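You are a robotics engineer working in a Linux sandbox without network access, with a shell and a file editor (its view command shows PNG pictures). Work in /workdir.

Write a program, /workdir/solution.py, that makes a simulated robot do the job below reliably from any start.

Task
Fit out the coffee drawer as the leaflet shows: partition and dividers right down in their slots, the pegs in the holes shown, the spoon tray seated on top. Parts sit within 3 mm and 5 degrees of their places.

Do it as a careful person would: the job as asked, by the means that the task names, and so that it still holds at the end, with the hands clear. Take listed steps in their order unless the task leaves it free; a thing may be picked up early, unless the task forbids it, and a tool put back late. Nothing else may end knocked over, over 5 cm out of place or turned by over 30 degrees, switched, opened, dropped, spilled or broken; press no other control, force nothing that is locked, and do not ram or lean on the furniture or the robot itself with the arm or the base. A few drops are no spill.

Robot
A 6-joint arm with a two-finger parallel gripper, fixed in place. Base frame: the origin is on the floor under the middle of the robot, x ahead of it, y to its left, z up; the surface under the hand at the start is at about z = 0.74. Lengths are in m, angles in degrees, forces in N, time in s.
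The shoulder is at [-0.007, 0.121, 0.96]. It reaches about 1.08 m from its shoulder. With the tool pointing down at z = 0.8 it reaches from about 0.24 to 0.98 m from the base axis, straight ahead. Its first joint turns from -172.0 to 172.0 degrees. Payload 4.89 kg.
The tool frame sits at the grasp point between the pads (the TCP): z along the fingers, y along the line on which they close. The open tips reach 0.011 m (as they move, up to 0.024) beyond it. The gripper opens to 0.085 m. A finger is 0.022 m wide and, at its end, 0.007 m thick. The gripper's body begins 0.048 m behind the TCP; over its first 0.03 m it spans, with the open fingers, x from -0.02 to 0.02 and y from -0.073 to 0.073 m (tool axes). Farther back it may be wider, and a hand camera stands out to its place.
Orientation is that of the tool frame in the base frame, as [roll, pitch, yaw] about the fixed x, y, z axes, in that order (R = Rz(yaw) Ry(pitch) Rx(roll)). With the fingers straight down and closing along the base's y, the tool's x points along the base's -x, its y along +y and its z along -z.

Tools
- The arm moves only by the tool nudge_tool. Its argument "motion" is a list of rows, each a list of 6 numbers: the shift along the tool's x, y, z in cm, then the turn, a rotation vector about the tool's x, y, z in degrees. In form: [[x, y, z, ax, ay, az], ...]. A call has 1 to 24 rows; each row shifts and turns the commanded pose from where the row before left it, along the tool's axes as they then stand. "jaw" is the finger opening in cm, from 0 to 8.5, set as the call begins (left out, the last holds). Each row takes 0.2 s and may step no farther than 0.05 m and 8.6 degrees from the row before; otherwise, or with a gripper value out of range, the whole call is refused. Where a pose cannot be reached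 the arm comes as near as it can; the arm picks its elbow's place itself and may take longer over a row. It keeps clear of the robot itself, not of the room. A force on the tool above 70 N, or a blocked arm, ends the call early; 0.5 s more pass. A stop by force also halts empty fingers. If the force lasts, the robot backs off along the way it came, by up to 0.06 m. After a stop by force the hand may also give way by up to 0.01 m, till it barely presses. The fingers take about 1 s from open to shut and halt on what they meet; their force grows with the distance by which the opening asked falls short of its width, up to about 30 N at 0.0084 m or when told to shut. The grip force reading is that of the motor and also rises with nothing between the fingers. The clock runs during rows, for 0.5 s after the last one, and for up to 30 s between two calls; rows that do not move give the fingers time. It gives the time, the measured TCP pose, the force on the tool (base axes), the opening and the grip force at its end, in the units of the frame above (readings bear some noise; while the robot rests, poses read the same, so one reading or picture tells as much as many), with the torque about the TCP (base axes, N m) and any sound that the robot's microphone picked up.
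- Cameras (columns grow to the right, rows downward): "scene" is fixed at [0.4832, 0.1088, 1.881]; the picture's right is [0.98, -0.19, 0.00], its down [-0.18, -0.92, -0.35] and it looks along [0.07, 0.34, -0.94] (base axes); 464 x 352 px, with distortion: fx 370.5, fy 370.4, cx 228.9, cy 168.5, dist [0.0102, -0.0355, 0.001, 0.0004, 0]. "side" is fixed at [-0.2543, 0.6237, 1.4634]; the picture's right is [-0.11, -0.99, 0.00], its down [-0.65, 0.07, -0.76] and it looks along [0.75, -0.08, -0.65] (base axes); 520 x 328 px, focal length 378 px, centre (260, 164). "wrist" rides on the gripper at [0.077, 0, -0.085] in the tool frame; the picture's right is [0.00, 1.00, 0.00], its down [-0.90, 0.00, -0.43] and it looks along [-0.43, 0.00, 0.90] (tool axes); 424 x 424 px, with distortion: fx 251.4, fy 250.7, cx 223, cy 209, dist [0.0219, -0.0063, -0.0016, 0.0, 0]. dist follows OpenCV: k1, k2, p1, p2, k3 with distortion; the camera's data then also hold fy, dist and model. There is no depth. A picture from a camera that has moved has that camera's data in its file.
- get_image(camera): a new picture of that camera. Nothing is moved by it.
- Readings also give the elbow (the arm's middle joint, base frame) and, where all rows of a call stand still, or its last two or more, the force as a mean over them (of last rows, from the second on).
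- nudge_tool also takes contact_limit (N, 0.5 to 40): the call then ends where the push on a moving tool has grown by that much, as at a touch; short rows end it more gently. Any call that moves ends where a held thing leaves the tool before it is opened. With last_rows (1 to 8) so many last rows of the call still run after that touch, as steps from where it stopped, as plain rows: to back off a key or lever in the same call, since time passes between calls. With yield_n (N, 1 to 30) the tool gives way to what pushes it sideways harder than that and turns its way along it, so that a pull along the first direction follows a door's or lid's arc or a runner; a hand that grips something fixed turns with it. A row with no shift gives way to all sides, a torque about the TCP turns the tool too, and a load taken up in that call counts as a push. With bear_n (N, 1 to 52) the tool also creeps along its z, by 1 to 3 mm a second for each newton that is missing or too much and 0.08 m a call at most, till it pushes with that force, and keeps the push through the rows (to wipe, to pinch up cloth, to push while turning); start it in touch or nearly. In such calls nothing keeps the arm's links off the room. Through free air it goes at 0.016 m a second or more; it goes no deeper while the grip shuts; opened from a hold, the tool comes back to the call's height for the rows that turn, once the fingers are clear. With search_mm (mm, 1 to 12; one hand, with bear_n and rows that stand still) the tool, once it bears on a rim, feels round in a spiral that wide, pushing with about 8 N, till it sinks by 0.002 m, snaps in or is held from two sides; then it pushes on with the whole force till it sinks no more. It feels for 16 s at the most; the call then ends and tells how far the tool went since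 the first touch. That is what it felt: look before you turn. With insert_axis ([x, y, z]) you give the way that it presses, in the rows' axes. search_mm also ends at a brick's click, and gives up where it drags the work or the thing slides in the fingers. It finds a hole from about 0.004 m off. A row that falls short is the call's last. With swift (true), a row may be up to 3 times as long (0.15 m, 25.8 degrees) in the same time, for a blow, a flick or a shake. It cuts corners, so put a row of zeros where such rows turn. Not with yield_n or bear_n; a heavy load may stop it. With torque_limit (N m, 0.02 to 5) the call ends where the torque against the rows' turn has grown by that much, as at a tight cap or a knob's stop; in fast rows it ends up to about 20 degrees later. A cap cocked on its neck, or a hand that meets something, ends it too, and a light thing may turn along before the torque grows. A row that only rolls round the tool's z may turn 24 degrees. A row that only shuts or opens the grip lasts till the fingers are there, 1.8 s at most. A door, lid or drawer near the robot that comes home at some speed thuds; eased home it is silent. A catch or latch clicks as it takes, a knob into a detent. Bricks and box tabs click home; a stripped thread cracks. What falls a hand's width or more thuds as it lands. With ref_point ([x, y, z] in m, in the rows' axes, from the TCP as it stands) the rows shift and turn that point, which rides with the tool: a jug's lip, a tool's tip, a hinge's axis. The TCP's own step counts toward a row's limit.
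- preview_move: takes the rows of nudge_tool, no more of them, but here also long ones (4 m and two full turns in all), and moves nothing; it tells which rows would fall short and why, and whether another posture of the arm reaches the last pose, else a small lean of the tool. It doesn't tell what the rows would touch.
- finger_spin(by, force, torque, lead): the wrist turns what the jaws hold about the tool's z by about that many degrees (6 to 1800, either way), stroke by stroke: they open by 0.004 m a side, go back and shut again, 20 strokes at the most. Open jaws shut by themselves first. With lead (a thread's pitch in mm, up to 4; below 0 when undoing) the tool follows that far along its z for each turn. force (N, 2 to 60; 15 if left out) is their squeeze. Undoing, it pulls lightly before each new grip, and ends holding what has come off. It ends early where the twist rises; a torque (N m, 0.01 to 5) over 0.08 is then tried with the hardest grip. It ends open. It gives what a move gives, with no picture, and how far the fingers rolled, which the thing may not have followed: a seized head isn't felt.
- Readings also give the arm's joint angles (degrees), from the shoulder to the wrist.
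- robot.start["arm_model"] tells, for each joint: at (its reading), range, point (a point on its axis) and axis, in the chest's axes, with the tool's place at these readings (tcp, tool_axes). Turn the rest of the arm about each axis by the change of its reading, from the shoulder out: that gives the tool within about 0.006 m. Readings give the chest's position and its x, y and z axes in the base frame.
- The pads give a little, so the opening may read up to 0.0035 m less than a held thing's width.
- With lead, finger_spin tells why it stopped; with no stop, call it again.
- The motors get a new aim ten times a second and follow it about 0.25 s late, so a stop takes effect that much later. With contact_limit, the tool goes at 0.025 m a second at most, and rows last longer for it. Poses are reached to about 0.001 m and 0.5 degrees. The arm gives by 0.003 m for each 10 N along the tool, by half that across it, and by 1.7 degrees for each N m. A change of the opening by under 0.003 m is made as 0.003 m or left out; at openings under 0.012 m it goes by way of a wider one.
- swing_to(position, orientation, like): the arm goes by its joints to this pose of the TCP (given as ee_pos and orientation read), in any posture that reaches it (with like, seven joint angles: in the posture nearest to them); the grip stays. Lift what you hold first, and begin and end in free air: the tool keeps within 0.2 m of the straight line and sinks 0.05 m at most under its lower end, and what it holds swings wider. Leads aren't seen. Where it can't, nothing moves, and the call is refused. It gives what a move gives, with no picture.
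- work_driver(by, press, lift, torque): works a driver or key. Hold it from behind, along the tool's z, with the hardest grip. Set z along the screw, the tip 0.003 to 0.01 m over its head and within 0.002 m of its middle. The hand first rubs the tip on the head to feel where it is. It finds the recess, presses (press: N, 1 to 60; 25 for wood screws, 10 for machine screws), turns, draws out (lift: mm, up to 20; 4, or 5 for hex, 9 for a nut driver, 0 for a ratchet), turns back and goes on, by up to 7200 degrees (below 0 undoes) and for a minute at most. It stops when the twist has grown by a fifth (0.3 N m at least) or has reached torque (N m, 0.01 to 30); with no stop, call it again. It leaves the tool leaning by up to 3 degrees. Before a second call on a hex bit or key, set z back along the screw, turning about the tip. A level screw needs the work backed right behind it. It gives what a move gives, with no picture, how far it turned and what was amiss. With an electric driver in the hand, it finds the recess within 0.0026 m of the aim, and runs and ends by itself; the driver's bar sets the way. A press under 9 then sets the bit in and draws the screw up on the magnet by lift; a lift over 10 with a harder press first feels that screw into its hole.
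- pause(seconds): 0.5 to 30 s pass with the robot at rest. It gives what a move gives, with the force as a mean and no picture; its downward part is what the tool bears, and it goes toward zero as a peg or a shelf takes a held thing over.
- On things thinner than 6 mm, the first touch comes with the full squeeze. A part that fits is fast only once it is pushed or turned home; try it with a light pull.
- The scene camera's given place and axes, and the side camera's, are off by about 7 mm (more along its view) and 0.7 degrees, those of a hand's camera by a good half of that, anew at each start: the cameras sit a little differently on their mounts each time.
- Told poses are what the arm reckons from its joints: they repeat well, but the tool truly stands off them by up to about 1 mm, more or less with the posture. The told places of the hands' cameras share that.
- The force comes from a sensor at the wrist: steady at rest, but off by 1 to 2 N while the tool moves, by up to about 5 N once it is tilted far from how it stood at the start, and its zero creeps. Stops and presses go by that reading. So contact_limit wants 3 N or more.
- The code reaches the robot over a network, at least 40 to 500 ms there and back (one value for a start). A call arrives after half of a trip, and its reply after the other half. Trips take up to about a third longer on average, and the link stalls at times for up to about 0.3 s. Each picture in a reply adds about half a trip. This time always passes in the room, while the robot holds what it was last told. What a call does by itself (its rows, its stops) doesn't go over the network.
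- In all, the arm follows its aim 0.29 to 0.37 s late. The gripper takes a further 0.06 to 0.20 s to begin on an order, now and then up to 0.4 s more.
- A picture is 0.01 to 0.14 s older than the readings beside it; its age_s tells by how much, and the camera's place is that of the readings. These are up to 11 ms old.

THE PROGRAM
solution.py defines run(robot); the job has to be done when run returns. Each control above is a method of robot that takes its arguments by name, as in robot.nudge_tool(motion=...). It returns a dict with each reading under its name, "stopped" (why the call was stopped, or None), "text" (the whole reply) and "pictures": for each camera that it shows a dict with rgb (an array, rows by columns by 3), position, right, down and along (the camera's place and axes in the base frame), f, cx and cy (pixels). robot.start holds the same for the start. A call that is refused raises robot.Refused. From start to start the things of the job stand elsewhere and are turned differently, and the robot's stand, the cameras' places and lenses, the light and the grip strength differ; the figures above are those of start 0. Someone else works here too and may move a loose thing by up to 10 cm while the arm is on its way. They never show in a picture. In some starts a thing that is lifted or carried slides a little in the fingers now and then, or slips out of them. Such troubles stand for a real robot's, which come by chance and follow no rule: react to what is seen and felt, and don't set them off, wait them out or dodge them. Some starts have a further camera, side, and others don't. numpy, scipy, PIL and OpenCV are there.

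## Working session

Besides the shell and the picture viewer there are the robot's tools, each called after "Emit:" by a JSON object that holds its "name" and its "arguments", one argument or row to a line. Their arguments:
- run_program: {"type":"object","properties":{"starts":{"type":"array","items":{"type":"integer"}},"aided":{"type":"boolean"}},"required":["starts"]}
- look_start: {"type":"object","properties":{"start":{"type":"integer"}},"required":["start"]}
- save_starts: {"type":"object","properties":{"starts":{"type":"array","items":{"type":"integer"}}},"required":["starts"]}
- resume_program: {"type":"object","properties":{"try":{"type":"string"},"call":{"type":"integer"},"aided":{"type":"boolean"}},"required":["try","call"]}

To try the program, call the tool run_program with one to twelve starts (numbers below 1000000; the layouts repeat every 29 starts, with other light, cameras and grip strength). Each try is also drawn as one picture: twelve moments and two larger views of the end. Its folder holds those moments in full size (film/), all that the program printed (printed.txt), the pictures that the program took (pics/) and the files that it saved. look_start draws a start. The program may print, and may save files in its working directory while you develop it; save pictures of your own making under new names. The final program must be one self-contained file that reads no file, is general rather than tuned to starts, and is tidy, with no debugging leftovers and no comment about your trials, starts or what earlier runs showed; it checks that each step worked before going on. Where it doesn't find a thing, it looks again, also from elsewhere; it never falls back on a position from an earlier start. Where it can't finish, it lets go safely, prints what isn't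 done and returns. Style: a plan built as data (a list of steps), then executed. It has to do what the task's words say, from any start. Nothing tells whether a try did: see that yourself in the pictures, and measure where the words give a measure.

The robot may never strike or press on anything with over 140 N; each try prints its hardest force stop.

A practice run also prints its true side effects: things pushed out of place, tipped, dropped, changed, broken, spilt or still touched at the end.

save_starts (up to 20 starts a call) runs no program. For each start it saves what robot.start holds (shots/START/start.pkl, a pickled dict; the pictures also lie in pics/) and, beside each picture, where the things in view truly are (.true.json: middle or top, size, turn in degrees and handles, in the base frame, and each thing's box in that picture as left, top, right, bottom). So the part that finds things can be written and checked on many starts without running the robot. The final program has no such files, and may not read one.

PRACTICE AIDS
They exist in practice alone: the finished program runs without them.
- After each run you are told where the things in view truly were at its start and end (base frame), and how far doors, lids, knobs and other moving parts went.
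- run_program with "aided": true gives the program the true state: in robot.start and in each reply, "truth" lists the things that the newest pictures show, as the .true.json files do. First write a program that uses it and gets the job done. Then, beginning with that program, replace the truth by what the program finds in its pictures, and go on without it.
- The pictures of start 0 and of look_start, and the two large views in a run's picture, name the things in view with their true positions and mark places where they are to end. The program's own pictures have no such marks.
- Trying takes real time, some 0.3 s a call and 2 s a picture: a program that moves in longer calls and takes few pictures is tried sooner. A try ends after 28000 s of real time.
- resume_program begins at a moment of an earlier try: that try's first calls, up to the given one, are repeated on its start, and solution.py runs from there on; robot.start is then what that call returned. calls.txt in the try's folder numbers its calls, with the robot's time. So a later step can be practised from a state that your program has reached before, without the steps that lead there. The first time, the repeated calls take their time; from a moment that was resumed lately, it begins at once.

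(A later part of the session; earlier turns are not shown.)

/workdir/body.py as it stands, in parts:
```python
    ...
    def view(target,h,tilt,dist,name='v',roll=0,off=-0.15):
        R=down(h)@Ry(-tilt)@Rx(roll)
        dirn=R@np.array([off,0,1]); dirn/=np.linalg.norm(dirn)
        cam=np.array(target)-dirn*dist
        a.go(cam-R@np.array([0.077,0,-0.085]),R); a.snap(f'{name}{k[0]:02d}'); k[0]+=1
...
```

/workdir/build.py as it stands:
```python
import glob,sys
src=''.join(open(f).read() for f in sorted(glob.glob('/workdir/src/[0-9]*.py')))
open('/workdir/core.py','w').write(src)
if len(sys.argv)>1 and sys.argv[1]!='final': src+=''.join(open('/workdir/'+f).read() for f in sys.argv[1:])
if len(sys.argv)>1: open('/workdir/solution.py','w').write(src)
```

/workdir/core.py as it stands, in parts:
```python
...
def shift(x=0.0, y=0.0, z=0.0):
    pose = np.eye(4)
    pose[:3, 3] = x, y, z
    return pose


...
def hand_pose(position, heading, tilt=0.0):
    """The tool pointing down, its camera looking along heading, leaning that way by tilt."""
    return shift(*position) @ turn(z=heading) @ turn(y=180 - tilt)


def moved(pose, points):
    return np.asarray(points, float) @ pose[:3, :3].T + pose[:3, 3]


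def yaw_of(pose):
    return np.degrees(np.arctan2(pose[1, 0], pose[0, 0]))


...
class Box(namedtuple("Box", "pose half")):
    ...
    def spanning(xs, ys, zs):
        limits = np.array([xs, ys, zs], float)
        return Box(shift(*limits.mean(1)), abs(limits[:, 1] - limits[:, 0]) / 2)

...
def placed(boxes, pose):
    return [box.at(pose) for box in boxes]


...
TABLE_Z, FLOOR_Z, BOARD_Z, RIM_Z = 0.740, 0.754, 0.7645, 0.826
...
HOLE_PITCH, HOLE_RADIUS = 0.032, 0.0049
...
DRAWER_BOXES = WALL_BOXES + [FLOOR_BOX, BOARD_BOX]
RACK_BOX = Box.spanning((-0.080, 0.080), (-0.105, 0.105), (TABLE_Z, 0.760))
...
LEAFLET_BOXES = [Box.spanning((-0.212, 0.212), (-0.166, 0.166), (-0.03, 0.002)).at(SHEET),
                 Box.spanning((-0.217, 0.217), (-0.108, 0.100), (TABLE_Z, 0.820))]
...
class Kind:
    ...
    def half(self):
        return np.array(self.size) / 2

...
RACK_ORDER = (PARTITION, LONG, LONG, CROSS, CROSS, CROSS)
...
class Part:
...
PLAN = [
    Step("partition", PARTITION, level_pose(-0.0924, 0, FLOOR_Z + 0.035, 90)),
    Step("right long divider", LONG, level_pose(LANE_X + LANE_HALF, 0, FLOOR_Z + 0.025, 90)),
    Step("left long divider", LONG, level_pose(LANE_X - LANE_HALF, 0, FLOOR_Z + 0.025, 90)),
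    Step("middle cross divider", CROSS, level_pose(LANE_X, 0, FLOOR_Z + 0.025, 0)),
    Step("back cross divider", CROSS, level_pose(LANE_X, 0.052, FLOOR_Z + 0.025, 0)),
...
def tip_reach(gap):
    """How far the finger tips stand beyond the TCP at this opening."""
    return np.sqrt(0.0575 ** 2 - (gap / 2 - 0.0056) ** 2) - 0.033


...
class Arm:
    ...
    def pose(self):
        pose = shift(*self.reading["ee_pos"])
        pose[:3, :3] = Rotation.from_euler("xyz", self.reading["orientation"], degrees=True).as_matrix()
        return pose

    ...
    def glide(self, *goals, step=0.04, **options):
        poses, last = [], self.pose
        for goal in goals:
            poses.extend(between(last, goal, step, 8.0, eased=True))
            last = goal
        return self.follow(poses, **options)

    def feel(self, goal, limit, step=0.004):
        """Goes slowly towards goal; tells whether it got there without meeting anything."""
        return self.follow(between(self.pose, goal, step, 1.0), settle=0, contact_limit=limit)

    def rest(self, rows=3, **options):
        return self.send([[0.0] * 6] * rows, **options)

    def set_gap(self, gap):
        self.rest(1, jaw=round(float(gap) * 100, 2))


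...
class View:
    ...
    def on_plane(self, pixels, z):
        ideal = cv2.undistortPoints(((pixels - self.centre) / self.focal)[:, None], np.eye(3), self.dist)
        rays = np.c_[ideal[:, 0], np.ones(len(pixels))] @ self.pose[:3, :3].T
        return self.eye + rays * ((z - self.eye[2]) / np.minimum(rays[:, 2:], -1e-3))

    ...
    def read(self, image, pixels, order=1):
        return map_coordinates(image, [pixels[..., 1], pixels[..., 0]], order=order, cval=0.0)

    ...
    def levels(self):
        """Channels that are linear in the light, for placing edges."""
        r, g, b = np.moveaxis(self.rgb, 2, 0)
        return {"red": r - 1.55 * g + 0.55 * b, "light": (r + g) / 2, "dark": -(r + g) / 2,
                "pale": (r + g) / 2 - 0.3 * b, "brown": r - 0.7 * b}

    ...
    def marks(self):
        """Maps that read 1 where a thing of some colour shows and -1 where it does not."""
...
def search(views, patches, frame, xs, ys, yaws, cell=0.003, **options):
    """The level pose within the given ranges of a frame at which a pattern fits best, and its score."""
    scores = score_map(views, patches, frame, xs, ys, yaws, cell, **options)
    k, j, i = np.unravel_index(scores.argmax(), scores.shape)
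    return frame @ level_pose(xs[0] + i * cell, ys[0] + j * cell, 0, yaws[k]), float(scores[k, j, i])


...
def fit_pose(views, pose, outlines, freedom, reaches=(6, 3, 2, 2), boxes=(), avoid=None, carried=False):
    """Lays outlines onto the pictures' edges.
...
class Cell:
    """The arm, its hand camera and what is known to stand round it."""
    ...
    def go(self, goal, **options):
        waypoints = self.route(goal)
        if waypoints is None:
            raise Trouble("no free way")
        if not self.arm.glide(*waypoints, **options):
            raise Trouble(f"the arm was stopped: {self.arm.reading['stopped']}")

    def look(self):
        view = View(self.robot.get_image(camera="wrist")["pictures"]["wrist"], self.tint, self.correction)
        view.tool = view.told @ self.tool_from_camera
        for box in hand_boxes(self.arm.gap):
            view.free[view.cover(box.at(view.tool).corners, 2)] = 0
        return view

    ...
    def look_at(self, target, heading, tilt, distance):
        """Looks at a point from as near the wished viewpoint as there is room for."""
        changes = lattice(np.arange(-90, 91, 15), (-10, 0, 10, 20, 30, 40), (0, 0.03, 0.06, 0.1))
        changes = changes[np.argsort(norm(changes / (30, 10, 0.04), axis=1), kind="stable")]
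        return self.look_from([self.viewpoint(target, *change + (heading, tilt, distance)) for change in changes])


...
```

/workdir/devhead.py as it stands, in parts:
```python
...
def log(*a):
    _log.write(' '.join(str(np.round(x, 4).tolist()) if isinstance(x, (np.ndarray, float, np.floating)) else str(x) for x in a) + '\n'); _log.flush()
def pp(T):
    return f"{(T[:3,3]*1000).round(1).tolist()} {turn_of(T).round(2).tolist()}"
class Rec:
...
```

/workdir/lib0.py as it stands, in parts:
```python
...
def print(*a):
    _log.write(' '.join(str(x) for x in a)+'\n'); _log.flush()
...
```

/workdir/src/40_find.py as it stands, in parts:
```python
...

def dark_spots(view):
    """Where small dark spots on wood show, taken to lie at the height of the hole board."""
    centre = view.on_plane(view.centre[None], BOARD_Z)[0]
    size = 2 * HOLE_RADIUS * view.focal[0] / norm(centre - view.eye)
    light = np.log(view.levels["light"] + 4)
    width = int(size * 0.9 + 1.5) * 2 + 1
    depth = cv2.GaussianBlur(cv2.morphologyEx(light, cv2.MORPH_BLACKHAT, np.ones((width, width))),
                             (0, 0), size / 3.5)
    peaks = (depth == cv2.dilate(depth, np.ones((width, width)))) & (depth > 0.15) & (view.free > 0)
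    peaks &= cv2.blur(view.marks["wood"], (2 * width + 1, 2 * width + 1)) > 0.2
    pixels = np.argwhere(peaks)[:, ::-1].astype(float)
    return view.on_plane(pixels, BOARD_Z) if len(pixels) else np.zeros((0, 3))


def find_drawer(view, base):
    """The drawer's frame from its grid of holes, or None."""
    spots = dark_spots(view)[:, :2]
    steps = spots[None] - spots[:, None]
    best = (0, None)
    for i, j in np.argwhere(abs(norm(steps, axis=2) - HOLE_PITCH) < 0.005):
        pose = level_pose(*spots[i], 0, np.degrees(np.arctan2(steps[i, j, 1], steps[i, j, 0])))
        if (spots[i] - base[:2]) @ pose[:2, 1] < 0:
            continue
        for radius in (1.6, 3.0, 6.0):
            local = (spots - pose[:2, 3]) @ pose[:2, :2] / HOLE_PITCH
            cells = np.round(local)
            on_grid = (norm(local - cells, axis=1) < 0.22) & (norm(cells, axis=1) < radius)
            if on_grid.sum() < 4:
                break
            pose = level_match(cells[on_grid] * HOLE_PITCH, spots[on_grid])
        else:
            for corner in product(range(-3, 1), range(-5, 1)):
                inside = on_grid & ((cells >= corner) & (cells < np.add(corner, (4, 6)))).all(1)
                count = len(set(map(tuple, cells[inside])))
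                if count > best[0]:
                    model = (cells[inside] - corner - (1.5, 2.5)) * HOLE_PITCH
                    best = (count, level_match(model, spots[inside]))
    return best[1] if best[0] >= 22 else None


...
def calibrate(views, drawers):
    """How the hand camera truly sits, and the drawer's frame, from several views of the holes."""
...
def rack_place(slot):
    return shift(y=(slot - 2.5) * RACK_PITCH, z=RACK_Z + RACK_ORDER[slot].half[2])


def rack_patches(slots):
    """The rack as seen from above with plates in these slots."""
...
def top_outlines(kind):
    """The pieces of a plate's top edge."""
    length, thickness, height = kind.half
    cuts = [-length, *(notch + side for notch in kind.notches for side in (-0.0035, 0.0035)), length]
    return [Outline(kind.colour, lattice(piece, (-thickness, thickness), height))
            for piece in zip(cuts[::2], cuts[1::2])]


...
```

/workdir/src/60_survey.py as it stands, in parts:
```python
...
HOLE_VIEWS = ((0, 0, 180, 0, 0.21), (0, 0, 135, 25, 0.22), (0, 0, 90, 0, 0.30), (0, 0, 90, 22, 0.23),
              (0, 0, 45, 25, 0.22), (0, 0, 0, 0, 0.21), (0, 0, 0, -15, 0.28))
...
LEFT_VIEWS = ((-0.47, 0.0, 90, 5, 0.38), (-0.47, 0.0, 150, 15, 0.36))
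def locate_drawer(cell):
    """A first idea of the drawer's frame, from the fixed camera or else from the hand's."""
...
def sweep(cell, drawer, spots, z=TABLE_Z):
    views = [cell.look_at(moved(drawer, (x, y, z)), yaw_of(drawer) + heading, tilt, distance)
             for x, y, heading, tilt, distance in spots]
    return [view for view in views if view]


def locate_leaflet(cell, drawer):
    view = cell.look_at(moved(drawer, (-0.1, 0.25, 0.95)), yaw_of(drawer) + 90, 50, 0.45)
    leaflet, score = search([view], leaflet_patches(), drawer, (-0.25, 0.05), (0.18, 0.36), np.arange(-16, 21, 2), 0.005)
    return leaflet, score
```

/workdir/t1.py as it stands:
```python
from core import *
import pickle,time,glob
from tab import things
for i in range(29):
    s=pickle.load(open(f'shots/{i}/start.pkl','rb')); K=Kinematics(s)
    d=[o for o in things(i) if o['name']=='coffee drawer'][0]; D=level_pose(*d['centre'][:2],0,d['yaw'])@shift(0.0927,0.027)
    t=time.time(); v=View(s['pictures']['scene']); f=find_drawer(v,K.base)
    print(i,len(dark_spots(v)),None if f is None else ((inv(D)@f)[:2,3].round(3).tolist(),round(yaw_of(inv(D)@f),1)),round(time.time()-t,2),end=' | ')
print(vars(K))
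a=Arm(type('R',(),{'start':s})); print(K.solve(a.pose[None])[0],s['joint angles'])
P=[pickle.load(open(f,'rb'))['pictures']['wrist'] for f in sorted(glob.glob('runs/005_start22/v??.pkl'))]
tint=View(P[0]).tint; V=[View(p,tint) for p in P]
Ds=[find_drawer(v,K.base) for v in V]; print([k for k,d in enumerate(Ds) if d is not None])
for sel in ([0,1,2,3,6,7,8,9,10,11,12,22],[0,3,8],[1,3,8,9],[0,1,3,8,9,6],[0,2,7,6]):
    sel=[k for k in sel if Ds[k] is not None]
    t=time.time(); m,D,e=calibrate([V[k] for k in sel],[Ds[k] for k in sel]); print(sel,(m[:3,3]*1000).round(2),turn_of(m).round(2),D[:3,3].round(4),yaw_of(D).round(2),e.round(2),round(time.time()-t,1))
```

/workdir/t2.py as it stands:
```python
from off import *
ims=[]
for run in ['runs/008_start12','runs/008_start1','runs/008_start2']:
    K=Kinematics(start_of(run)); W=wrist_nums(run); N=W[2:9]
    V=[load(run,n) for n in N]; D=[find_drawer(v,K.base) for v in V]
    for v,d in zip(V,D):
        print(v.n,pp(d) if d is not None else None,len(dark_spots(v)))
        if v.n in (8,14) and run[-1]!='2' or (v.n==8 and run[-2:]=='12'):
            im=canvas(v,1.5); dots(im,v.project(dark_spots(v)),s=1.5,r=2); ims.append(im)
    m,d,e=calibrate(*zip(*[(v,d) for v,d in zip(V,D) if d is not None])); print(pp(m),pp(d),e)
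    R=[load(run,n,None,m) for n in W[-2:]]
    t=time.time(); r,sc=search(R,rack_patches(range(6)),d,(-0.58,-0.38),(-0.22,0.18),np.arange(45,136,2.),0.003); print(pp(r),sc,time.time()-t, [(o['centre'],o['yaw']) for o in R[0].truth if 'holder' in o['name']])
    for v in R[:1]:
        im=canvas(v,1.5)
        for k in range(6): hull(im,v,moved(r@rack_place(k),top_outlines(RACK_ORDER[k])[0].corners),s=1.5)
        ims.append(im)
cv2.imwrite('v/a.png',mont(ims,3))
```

View /workdir/v/a.png

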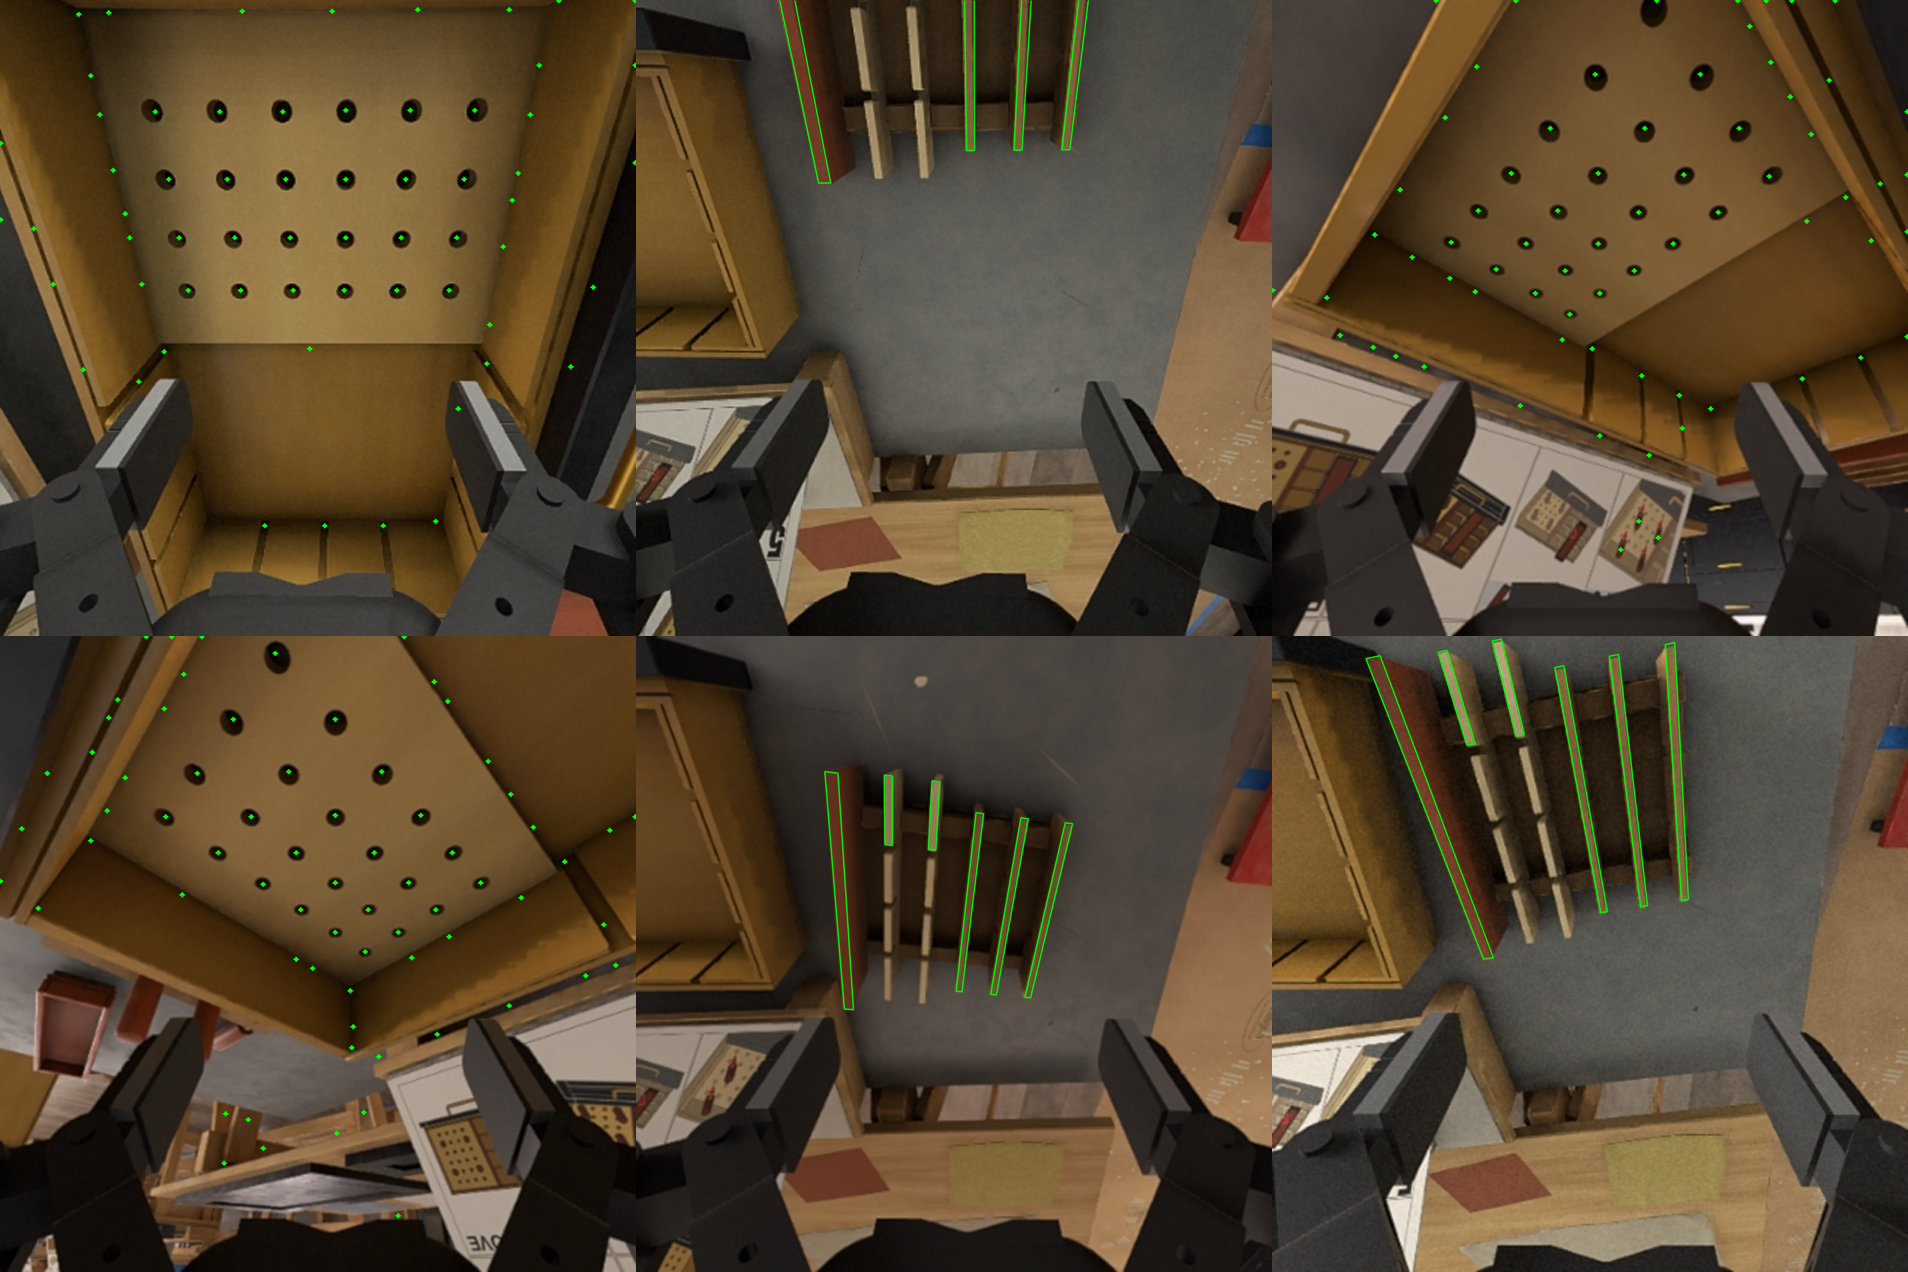

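```bash
cd /workdir && python3 - <<'E'
s=open('src/40_find.py').read()
a=s.index('def dark_spots'); b=s.index('def find_drawer')
s=s[:a]+'''def dark_spots(view):
    """Where small round dark spots on wood show, taken to lie at the height of the hole board."""
    middle = view.on_plane(view.centre[None], BOARD_Z)[0]
    radius = HOLE_RADIUS * view.focal[0] / norm(middle - view.eye)
    light = cv2.GaussianBlur(np.log(view.levels["light"] + 4), (0, 0), radius / 2)
    reach = int(round(2.7 * radius))
    circle = cv2.circle(np.zeros((2 * reach + 1,) * 2, np.uint8), (reach, reach), reach, 1)
    peaks = (light == cv2.erode(light, np.ones_like(circle))) & (cv2.erode(light, circle) - light > 0.1)
    peaks &= (cv2.blur(view.marks["wood"], circle.shape) > 0.2) & (view.free > 0)
    pixels = np.argwhere(peaks)[:, ::-1].astype(float)
    return view.on_plane(pixels, BOARD_Z) if len(pixels) else np.zeros((0, 3))


'''+s[b:]
open('src/40_find.py','w').write(s)
E
python3 build.py; python3 t2.py; python3 t1.py
```

```text
8 [428.7, -657.1, 0.0] [-0.0, -0.0, -132.17] 32
10 [426.8, -659.6, 0.0] [-0.0, -0.0, -131.75] 33
12 [423.4, -659.5, 0.0] [-0.0, -0.0, -132.29] 34
14 [423.1, -660.0, 0.0] [-0.0, -0.0, -131.96] 35
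16 [421.0, -658.0, 0.0] [-0.0, -0.0, -132.34] 29
18 [420.9, -654.2, 0.0] [-0.0, -0.0, -132.2] 32
20 [420.6, -654.6, 0.0] [-0.0, -0.0, -132.17] 32
[5.1, -1.5, -5.4] [-0.2, -0.12, -0.49] [424.9, -655.6, 0.3] [-0.0, 0.0, -131.68] 0.22658461043072925
[614.2, -220.4, 0.3] [-0.0, 0.0, -38.68] 0.6573190689086914 0.1762392520904541 [([0.615, -0.219, 0.75], -130.0)]
6 [629.1, 411.3, 0.0] [0.0, 0.0, -38.99] 34
8 [630.5, 412.4, 0.0] [0.0, 0.0, -38.92] 36
10 [631.0, 412.2, 0.0] [0.0, 0.0, -38.82] 34
12 [631.7, 411.8, 0.0] [0.0, 0.0, -38.87] 32
14 [632.1, 410.9, 0.0] [0.0, 0.0, -39.08] 28
16 [631.7, 409.6, 0.0] [0.0, 0.0, -38.95] 32
18 [632.2, 409.6, 0.0] [0.0, 0.0, -38.96] 33
[1.2, -1.0, -3.1] [0.05, -0.32, 0.03] [630.3, 410.7, 0.3] [-0.0, -0.0, -39.08] 0.14577236352774425
[314.0, 731.9, 0.3] [-0.0, -0.0, 43.92] 0.9482652544975281 0.1528770923614502 [([0.315, 0.732, 0.75], -46.0)]
8 [555.1, 352.7, 0.0] [0.0, 0.0, -45.75] 32
10 [552.6, 350.9, 0.0] [0.0, 0.0, -45.42] 39
12 [549.3, 353.5, 0.0] [0.0, 0.0, -45.81] 37
14 [548.9, 352.4, 0.0] [0.0, 0.0, -45.71] 31
16 [547.5, 356.2, 0.0] [0.0, 0.0, -45.81] 32
18 [549.9, 358.6, 0.0] [0.0, 0.0, -45.69] 29
20 [550.8, 358.2, 0.0] [0.0, 0.0, -45.7] 31
[1.0, 2.3, 7.2] [0.2, -0.41, 0.32] [552.4, 355.6, 0.2] [0.0, 0.0, -46.12] 0.202725392506455
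[225.7, 646.4, 0.2] [0.0, -0.0, 52.88] 0.9521065950393677 0.15436005592346191 [([0.228, 0.646, 0.75], -37.0)]
0 52 ([0.003, 0.002], np.float64(-0.4)) 0.05 | 1 46 ([-0.003, -0.001], np.float64(0.2)) 0.05 | 2 28 None 0.02 | 3 52 ([-0.009, -0.003], np.float64(-0.6)) 0.05 | 4 28 None 0.02 | 5 53 ([-0.012, 0.011], np.float64(-0.6)) 0.04 | 6 46 ([-0.012, 0.015], np.float64(0.1)) 0.04 | 7 43 ([-0.013, -0.008], np.float64(0.2)) 0.05 | 8 50 ([0.005, 0.03], np.float64(0.5)) 0.05 | 9 51 ([-0.004, -0.0], np.float64(0.2)) 0.05 | 10 38 None 0.04 | 11 41 None 0.04 | 12 38 None 0.02 | 13 39 ([0.003, -0.016], np.float64(1.0)) 0.05 | 14 45 ([0.016, -0.005], np.float64(1.0)) 0.04 | 15 51 ([0.007, 0.02], np.float64(0.1)) 0.04 | 16 50 ([-0.01, 0.009], np.float64(-0.5)) 0.05 | 17 48 ([0.017, -0.002], np.float64(1.4)) 0.04 | 18 44 ([-0.007, 0.016], np.float64(0.3)) 0.04 | 19 41 ([0.004, -0.004], np.float64(1.2)) 0.05 | 20 34 None 0.02 | 21 46 ([0.002, -0.006], np.float64(-0.2)) 0.05 | 22 47 ([0.0, 0.006], np.float64(0.7)) 0.05 | 23 52 ([0.024, 0.006], np.float64(-0.4)) 0.05 | 24 48 ([0.005, -0.017], np.float64(0.4)) 0.05 | 25 49 ([-0.004, -0.001], np.float64(0.1)) 0.05 | 26 41 ([-0.007, 0.009], np.float64(0.6)) 0.05 | 27 51 ([-0.012, -0.005], np.float64(0.4)) 0.05 | 28 58 ([0.01, -0.003], np.float64(-1.2)) 0.05 | {'base': array([ 6.010e-02, -1.000e-04,  9.598e-01]), 'upper': np.float64(0.42504319270816543), 'fore': np.float64(0.39206806759035906), 'link': np.float64(0.0999519697424932), 'offset': np.float64(0.13396834450379116), 'tool': np.float64(0.242060032934941)}
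[0.14575642] [-46.2, -4.0, 0.0, 110.7, 106.8, 90.0, -46.2]
[0, 1, 2, 3, 4, 6, 7, 8, 9, 10, 11, 12, 22]
[0, 1, 2, 3, 6, 7, 8, 9, 10, 11, 12, 22] [-4.58  1.44 -1.77] [ 0.28  0.24 -0.08] [ 6.566e-01 -2.662e-01  2.000e-04] -89.06 0.12 1.0
[0, 3, 8] [-5.15  0.53 -1.41] [ 0.16  0.37 -0.13] [ 6.566e-01 -2.662e-01 -4.000e-04] -88.95 0.1 0.2
[1, 3, 8, 9] [-4.03  1.94 -1.7 ] [0.38 0.07 0.07] [ 6.564e-01 -2.663e-01  2.000e-04] -89.25 0.1 0.3
[0, 1, 3, 8, 9, 6] [-4.99  1.38 -1.74] [ 0.28  0.32 -0.08] [ 6.565e-01 -2.662e-01  1.000e-04] -89.02 0.12 0.5
[0, 2, 7, 6] [-5.3   0.74 -2.6 ] [0.09 0.35 0.09] [ 0.6567 -0.2661  0.0007] -89.19 0.12 0.3
```

```bash
cd /workdir && cat > x_plate.py <<'E'

def run(robot):
    robot = Rec(robot)
    try:
        cell = Cell(robot); arm = cell.arm
        drawer = locate_drawer(cell)
        cell.fixtures['leaflet'] = [Box.spanning((-0.40, 0.17), (0.12, 0.5), (TABLE_Z, 1.1)).at(drawer)]
        leaflet, score = locate_leaflet(cell, drawer)
        cell.fixtures['leaflet'] = placed(LEAFLET_BOXES, leaflet)
        views = sweep(cell, drawer, HOLE_VIEWS, BOARD_Z)
        found = [(v, find_drawer(v, cell.kinematics.base)) for v in views]
        found = [f for f in found if f[1] is not None]
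        mount, drawer, err = calibrate(*zip(*found))
        log('cal', len(found), pp(mount), pp(drawer), err)
        cell.correction = mount
        R = sweep(cell, drawer, LEFT_VIEWS)
        cell.tint = R[0].tint
        rack, sc = search(R, rack_patches(range(6)), drawer, (-0.58, -0.38), (-0.22, 0.18), np.arange(45, 136, 2.), 0.003)
        del cell.fixtures['unseen']
        cell.fixtures['drawer'] = placed(DRAWER_BOXES, drawer)
        cell.fixtures['rack'] = [RACK_BOX.at(rack)]
        plates = [Part(k, rack @ rack_place(i)) for i, k in enumerate(RACK_ORDER)]
        cell.parts += plates
        for plate, step in zip(plates, PLAN):
            kind = plate.kind
            arm.set_gap(0.022)
            v = cell.look_at(moved(plate.pose, (0, 0, kind.half[2])), yaw_of(plate.pose), 0, 0.27)
            f = fit_pose([v], plate.pose, top_outlines(kind), (0.004, 0.004, 0, 0, 0, 2))
            log('plate', step.label, pp(inv(plate.pose) @ f.pose), f.support, f.count)
            plate.pose = f.pose
            grip = hand_pose((0.088 - kind.half[0], 0, kind.half[2] - 0.026 + tip_reach(kind.size[1])), 0)
            at = plate.pose @ grip
            cell.go(shift(z=0.035) @ at)
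            log('down', arm.feel(at, 8, 0.005))
            arm.set_gap(0); arm.rest(2)
            held = Part(kind, inv(arm.pose) @ plate.pose)
            def inhand(tag):
                v = cell.look()
                f = fit_pose([v], held.pose, top_outlines(kind), (0.003, 0.002, 0.003, 0, 2, 1), carried=True)
                g = fit_pose([v], held.pose, top_outlines(kind), (0.003, 0.002, 0, 0, 0, 1), carried=True)
                log('inhand', tag, pp(grip @ f.pose), f.support, f.count, '|', pp(grip @ g.pose), g.support)
                return g.pose
            inhand('rack')
            cell.parts.remove(plate); cell.held = held
            arm.glide(shift(z=0.075) @ arm.pose)
            inhand('lifted')
            place = drawer @ step.place
            entry = RIM_Z - FLOOR_Z
            cell.go(shift(z=entry + 0.015) @ place @ grip)
            held.pose = inhand('hover')
            goal = place @ inv(held.pose)
            arm.glide(shift(z=entry + 0.005) @ goal)
            arm.rest(3)
            log('err', pp(inv(shift(z=entry + 0.005) @ goal) @ arm.pose))
            for h in (entry - 0.004, entry - 0.015, 0.04, 0.02, 0.01, -0.002):
                ok = arm.feel(shift(z=h) @ goal, 12)
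                log('h', h, ok, pp(inv(goal) @ arm.pose), arm.pose[:3, :3].T @ arm.force)
                if not ok: break
            arm.rest(3); log(robot._r.pause(seconds=0.5)['text'])
            cell.look()
            arm.set_gap(0.020)
            cell.held = None; plate.pose = place; cell.parts.append(plate)
            arm.glide(shift(z=0.07) @ arm.pose)
            cell.look()
    except Exception:
        log(_tb.format_exc()); print(_tb.format_exc())
E
sed -i 's/LEFT_VIEWS = .*/LEFT_VIEWS = ((-0.47, -0.05, 90, 0, 0.40), (-0.47, -0.03, 150, 10, 0.38))/' src/60_survey.py
python3 build.py devhead.py x_plate.py && python3 -c "import solution"
```

```text
(no output)
```

Emit:
{"name": "run_program", "arguments": {
  "starts": [22],
  "aided": true
}}

```text
start 22: the program ran to its end; ended at 244 s after 172 calls; force stops 0; side effects: none; picture: runs/009_start22/film.png
truly, at the start (base frame, m): coffee drawer middle [0.628, -0.174, 0.793], turned -89.0 degrees; drawer partition middle [0.668, 0.141, 0.781], turned -10.0 degrees; long divider middle [0.674, 0.176, 0.771], turned -10.0 degrees; long divider middle [0.68, 0.212, 0.771], turned -10.0 degrees; cross divider middle [0.686, 0.247, 0.771], turned -10.0 degrees; cross divider middle [0.692, 0.282, 0.771], turned -10.0 degrees; cross divider middle [0.699, 0.318, 0.771], turned -10.0 degrees; saucer peg middle [0.543, -0.501, 0.774], turned 103.0 degrees; saucer peg middle [0.638, -0.509, 0.774], turned -12.0 degrees; saucer peg middle [0.701, -0.486, 0.774], turned 102.0 degrees; saucer peg middle [0.781, -0.492, 0.751], turned -2.0 degrees; spoon tray middle [0.746, -0.627, 0.754], turned -8.0 degrees; slotted divider holder middle [0.683, 0.229, 0.75], turned -100.0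 degrees
truly, at the end (base frame, m): coffee drawer middle [0.628, -0.174, 0.793], turned -89.0 degrees; drawer partition middle [0.663, 0.14, 0.781], turned -10.0 degrees; long divider middle [0.655, -0.109, 0.777], turned 1.0 degrees; long divider middle [0.654, -0.05, 0.777], turned 1.0 degrees; cross divider middle [0.654, -0.08, 0.777], turned -89.0 degrees; cross divider middle [0.706, -0.081, 0.802], turned -89.0 degrees; cross divider middle [0.602, -0.081, 0.777], turned -89.0 degrees; saucer peg middle [0.543, -0.501, 0.774], turned 103.0 degrees; saucer peg middle [0.638, -0.509, 0.774], turned -12.0 degrees; saucer peg middle [0.701, -0.486, 0.774], turned 102.0 degrees; saucer peg middle [0.781, -0.492, 0.751], turned -2.0 degrees; spoon tray middle [0.746, -0.627, 0.754], turned -8.0 degrees; leaflet middle [0.938, -0.125, 0.949], turned -82.0 degrees; slotted divider holder middle [0.683, 0.228, 0.75], turned -100.0 degrees; drilled peg block middle [0.719, -0.43, 0.75], turned -86.0 degrees
```

```bash
cd /workdir; cat > lg.py <<'E'
import sys,re
for l in open(sys.argv[1]+'/log.txt'):
    l=l.rstrip()
    if l.startswith('#'):
        if len(sys.argv)>2 and sys.argv[2]=='-': 
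            if 'STOP' in l: print(l.split()[0],l[l.index('STOP'):].split('{')[0])
            continue
        l=re.sub(r'\{"joints allow[^]]*\],? ?','{',l); l=re.sub(r' J=\[[^]]*\]','',l); l=l.replace(', ',',').replace('{}','')
    print(l)
E
python3 lg.py runs/009_start22 - | cut -c1-260
```

```text
cal 7 [-3.9, 1.6, -1.7] [0.32, 0.05, 0.07] [656.7, -266.1, 0.1] [-0.0, 0.0, -89.27] 0.1611
plate partition [0.3, 1.2, 0.0] [0.0, 0.0, 0.11] 0.9863 289
down True
inhand rack [0.6, -0.8, 2.0] [-0.0, 0.29, -0.15] 0.9878 162 | [0.5, -0.7, 0.4] [-0.0, 0.0, -0.13] 0.9939
#29 STOP stopped in row 4: the held thing left the tool; the commanded pose is now the measured one 
inhand lifted [0.5, -0.4, 0.4] [0.0, -0.01, 0.09] 0.4061 67 | [1.0, -0.4, 0.4] [-0.0, 0.0, 0.09] 0.4172
inhand hover [0.5, -0.2, 0.4] [-0.0, 0.0, 0.24] 0.0 0 | [0.5, -0.2, 0.4] [-0.0, 0.0, 0.24] 0.0
err [-0.2, -0.0, 0.1] [0.3, -0.1, 0.19]
h 0.068 True [0.0, -0.0, -68.0] [-0.2, 0.1, 0.19] [0.6016, -0.1958, -0.2996]
h 0.057 True [0.0, 0.2, -56.3] [0.1, -0.0, -0.11] [0.4, 0.0035, -0.4]
h 0.04 True [0.0, -0.1, -40.1] [0.1, -0.0, -0.11] [0.5042, -0.3958, -0.5993]
h 0.02 True [-0.1, -0.1, -21.0] [0.1, -0.0, -0.11] [0.6021, -0.1946, -0.4997]
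h 0.01 True [-0.4, -0.1, -9.0] [-0.3, 0.2, 0.29] [0.1014, -0.2991, -0.1012]
h -0.002 True [0.5, -0.3, 1.5] [-0.0, -0.3, -0.11] [0.2037, -0.3979, -0.1011]
clock: 66.5
ee_pos: [0.6345, -0.1739, 0.8208]
orientation: [179.9, 0.3, -179.4]
wrist_force: [-0.1, -0.4, 0.3]
mean force: [-0.19, -0.36, 0.18]
moment: [0.05, 0.0, 0.01]
finger_gap: 0.0
grip_force: 18.4
joint angles: [-29.8, 28.3, 0.0, 105.6, 134.1, 89.8, -30.5]
elbow: [0.238, -0.094, 1.334]
chest position: [-0.0, -0.0001, 0.9599]
chest axes: [[1.0, 0.0, 0.0], [0.0, 1.0, 0.0], [0.0, 0.0, 1.0]]
plate right long divider [0.0, 0.9, 0.0] [0.0, 0.0, -0.0] 1.0 286
#50 STOP stopped in row 8: the force on the tool changed by as much as was asked; the commanded pose now lies on the row's line, as far along as the tool got 
down False
inhand rack [-0.2, -0.7, -5.2] [0.1, 0.86, -0.22] 0.9801 246 | [0.1, -0.7, -4.5] [0.1, 0.2, -0.24] 0.956
inhand lifted [-1.9, -0.3, -9.5] [0.1, 4.91, 0.11] 0.7905 200 | [0.0, -0.5, -4.5] [0.1, 0.2, -0.1] 0.7888
inhand hover [0.2, -1.2, -0.8] [0.1, 1.48, -0.41] 0.9076 226 | [0.0, -1.1, -4.5] [0.1, 0.2, -0.53] 0.8964
err [0.0, 0.1, 0.5] [-0.3, -0.3, -0.24]
h 0.068 True [-0.2, -0.0, -68.1] [0.4, -0.0, -0.14] [0.7288, -1.1834, -0.0922]
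h 0.057 True [-0.6, -0.2, -57.7] [-0.0, 0.1, -0.04] [-0.175, -1.1043, 0.0022]
h 0.04 True [-0.2, -0.2, -40.0] [0.0, 0.1, 0.06] [0.7229, -1.0851, 0.0006]
h 0.02 True [0.2, -0.0, -19.9] [-0.2, -0.4, 0.16] [0.511, -0.7895, -0.4068]
h 0.01 True [-0.0, -0.1, -9.8] [0.0, 0.1, 0.16] [0.008, -0.3996, 0.2007]
h -0.002 True [0.0, 0.0, 2.0] [0.0, 0.2, 0.16] [0.696, 0.2111, -1.3004]
clock: 102.0
ee_pos: [0.6346, -0.1088, 0.805]
orientation: [-179.9, 0.1, -178.9]
wrist_force: [-0.3, -0.1, 0.7]
mean force: [-0.48, -0.26, 0.38]
moment: [0.0, 0.04, -0.02]
finger_gap: 0.0059
grip_force: 22.5
joint angles: [-24.0, 28.3, 0.0, 108.8, 137.2, 90.1, -25.0]
elbow: [0.2469, -0.0759, 1.3341]
chest position: [-0.0, -0.0001, 0.9599]
chest axes: [[1.0, 0.0, 0.0], [0.0, 1.0, 0.0], [0.0, 0.0, 1.0]]
plate left long divider [-0.1, 0.9, 0.0] [0.0, 0.0, -0.08] 0.993 285
down True
inhand rack [-2.1, -0.6, -3.3] [0.11, 3.65, -0.19] 0.9457 244 | [-0.7, -0.7, 0.2] [0.1, 0.1, -0.38] 0.9137
inhand lifted [-0.3, -1.1, 4.7] [0.1, 1.42, -0.33] 0.9053 239 | [-0.7, -0.6, 0.2] [0.1, 0.1, -0.29] 0.6078
inhand hover [-0.5, -1.2, 4.4] [0.1, 1.68, -0.39] 0.9091 240 | [-0.8, -0.8, 0.2] [0.1, 0.1, -0.4] 0.6265
err [0.4, 0.4, -0.2] [-0.0, -0.1, -0.07]
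h 0.068 True [-0.1, -0.4, -68.3] [-0.1, 0.0, 0.03] [0.1755, 1.1036, -1.9003]
h 0.057 True [-0.1, 0.1, -57.1] [-0.2, -0.2, 0.03] [1.2245, 3.4277, -1.9005]
h 0.04 True [-0.2, 0.1, -39.9] [0.3, 0.2, 0.03] [2.3397, 3.3315, -2.0192]
h 0.02 True [-0.2, 0.4, -19.5] [-0.1, 0.1, -0.07] [0.7391, 2.9161, -1.2]
h 0.01 True [0.5, 0.4, -10.2] [-0.2, 0.1, -0.07] [0.7202, 3.8177, -0.9933]
h -0.002 True [-0.2, 0.2, 1.0] [0.0, 0.0, 0.03] [2.8846, 5.7511, -3.1151]
clock: 136.6
ee_pos: [0.6348, -0.0508, 0.8012]
orientation: [-179.9, 0.1, -178.9]
wrist_force: [-3.1, 5.8, 3.0]
mean force: [-3.05, 5.77, 3.11]
moment: [0.16, -0.09, -0.04]
finger_gap: 0.0059
grip_force: 22.9
joint angles: [-18.4, 28.0, 0.0, 110.2, 138.3, 90.1, -19.5]
elbow: [0.252, -0.057, 1.335]
chest position: [-0.0001, 0.0, 0.9599]
chest axes: [[1.0, 0.0, 0.0001], [0.0, 1.0, -0.0001], [-0.0001, 0.0001, 1.0]]
plate middle cross divider [-0.3, 0.5, 0.0] [0.0, 0.0, 0.03] 0.983 231
down True
inhand rack [0.7, -1.0, 3.8] [-0.2, 0.96, -0.23] 0.994 166 | [0.5, -0.8, 0.4] [-0.2, 0.1, -0.27] 0.9767
inhand lifted [0.7, -1.2, 4.1] [-0.2, 1.21, -0.33] 1.0 167 | [0.5, -1.1, 0.4] [-0.2, 0.1, -0.47] 0.9244
inhand hover [-0.7, -0.9, 5.1] [-0.2, 1.95, -0.14] 0.7765 132 | [-1.0, -0.5, 0.4] [-0.2, 0.1, 0.09] 0.5056
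err [0.1, 0.5, -0.3] [-0.0, -0.1, -0.16]
h 0.068 True [-0.4, -0.5, -67.8] [-0.0, -0.1, -0.16] [-0.2923, -0.6034, -0.2011]
h 0.057 True [-0.4, 0.1, -57.4] [0.0, 0.1, 0.34] [-2.8021, 0.3888, -0.9986]
h 0.04 True [-0.2, 0.6, -40.7] [0.0, -0.0, 0.04] [-2.1051, 0.3801, -0.595]
#113 STOP stopped in row 6: the force on the tool changed by as much as was asked; the commanded pose now lies on the row's line, as far along as the tool got 
h 0.02 False [1.0, -0.7, -22.7] [0.1, 0.0, -0.26] [-0.7055, 0.2898, -0.4983]
clock: 170.1
ee_pos: [0.6539, -0.0797, 0.8249]
orientation: [179.9, 0.0, 90.9]
wrist_force: [-0.5, -0.1, 0.2]
mean force: [-0.42, -0.06, 0.36]
moment: [0.01, -0.07, 0.0]
finger_gap: 0.0059
grip_force: 23.0
joint angles: [-20.6, 27.8, 0.0, 105.5, 133.4, 90.0, 68.6]
elbow: [0.2481, -0.063, 1.336]
chest position: [-0.0, -0.0001, 0.9599]
chest axes: [[1.0, 0.0, 0.0], [0.0, 1.0, 0.0], [0.0, 0.0, 1.0]]
plate back cross divider [-0.1, 0.7, 0.0] [0.0, 0.0, -0.03] 1.0 238
down True
inhand rack [-0.3, -0.9, 3.8] [0.2, 0.36, -0.4] 1.0 173 | [-0.7, -0.7, -0.0] [0.2, -0.2, -0.44] 0.9494
inhand lifted [-0.5, -1.0, 3.8] [0.2, 1.37, -0.36] 1.0 171 | [-0.6, -0.9, -0.0] [0.2, -0.2, -0.52] 0.8994
inhand hover [-1.2, -0.8, 3.8] [0.2, 1.17, -0.16] 0.8182 144 | [-1.5, -0.3, -0.0] [0.2, -0.2, 0.11] 0.6813
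err [0.4, -0.3, -0.1] [0.0, -0.1, -0.08]
h 0.068 True [-0.6, -0.1, -68.1] [-0.0, -0.1, 0.02] [0.1119, -1.0996, -0.196]
h 0.057 True [-0.0, 0.3, -57.8] [-0.0, -0.2, 0.02] [-3.7935, -0.6453, -1.5978]
h 0.04 True [-0.5, -0.5, -40.0] [0.2, 0.1, 0.12] [-4.6872, -0.6509, -1.4201]
#136 STOP stopped in row 6: the force on the tool changed by as much as was asked; the commanded pose now lies on the row's line, as far along as the tool got 
h 0.02 False [-0.3, -0.2, -25.0] [-0.3, -0.2, 0.12] [-2.9008, 0.075, -0.1999]
clock: 203.9
ee_pos: [0.7067, -0.081, 0.8276]
orientation: [-180.0, -0.1, 90.5]
wrist_force: [-0.8, -5.6, 0.3]
mean force: [-0.7, -6.33, 0.09]
moment: [-0.17, 0.01, 0.07]
finger_gap: 0.0059
grip_force: 22.8
joint angles: [-19.0, 33.2, 0.0, 95.7, 128.9, 89.9, 70.5]
elbow: [0.2821, -0.0691, 1.316]
chest position: [-0.0, -0.0002, 0.9599]
chest axes: [[1.0, 0.0, 0.0], [0.0, 1.0, 0.0001], [0.0, -0.0001, 1.0]]
plate front cross divider [-0.6, 0.7, 0.0] [0.0, 0.0, -0.08] 1.0 236
down True
inhand rack [-0.9, -0.7, 1.9] [-0.0, 1.67, -0.07] 0.9942 172 | [-0.9, -0.7, -0.0] [-0.0, 0.3, -0.2] 0.9887
inhand lifted [-0.4, -1.1, 10.5] [-0.01, 4.15, -0.21] 0.775 124 | [-0.9, 1.1, -0.0] [0.0, 0.3, 1.09] 0.6067
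inhand hover [-0.9, -0.6, 4.0] [-0.0, 2.81, 0.03] 0.7976 134 | [-0.9, -0.0, -0.0] [0.0, 0.3, 0.42] 0.6554
err [0.6, 0.4, -0.0] [0.0, -0.1, 0.11]
h 0.068 True [-0.8, 0.2, -68.3] [0.2, 0.1, -0.09] [-0.3944, -1.2055, -0.7944]
h 0.057 True [-0.1, -0.4, -57.0] [0.1, 0.1, -0.09] [-0.2958, -1.0035, -0.7972]
h 0.04 True [0.6, 0.4, -40.3] [-0.3, 0.0, -0.09] [-0.3846, -3.0964, -1.2142]
h 0.02 True [-0.5, -0.3, -22.3] [-0.0, -0.3, -0.09] [2.0468, -2.5853, -6.8218]
h 0.01 True [0.1, -0.4, -7.0] [0.2, 0.3, 0.11] [0.5066, -1.9028, -1.2934]
h -0.002 True [0.3, 0.2, 1.1] [0.1, 0.1, 0.01] [3.5029, -3.0883, -3.8069]
clock: 240.6
ee_pos: [0.6025, -0.0808, 0.8014]
orientation: [-179.9, 0.3, 90.3]
wrist_force: [-3.0, 3.6, 3.4]
mean force: [-3.03, 3.5, 3.56]
moment: [0.07, -0.02, 0.23]
finger_gap: 0.0059
grip_force: 22.8
joint angles: [-22.5, 25.2, 0.0, 115.0, 140.1, 90.3, 67.2]
elbow: [0.2299, -0.0631, 1.345]
chest position: [-0.0001, 0.0, 0.9599]
chest axes: [[1.0, 0.0, 0.0001], [0.0, 1.0, -0.0001], [-0.0001, 0.0001, 1.0]]
```

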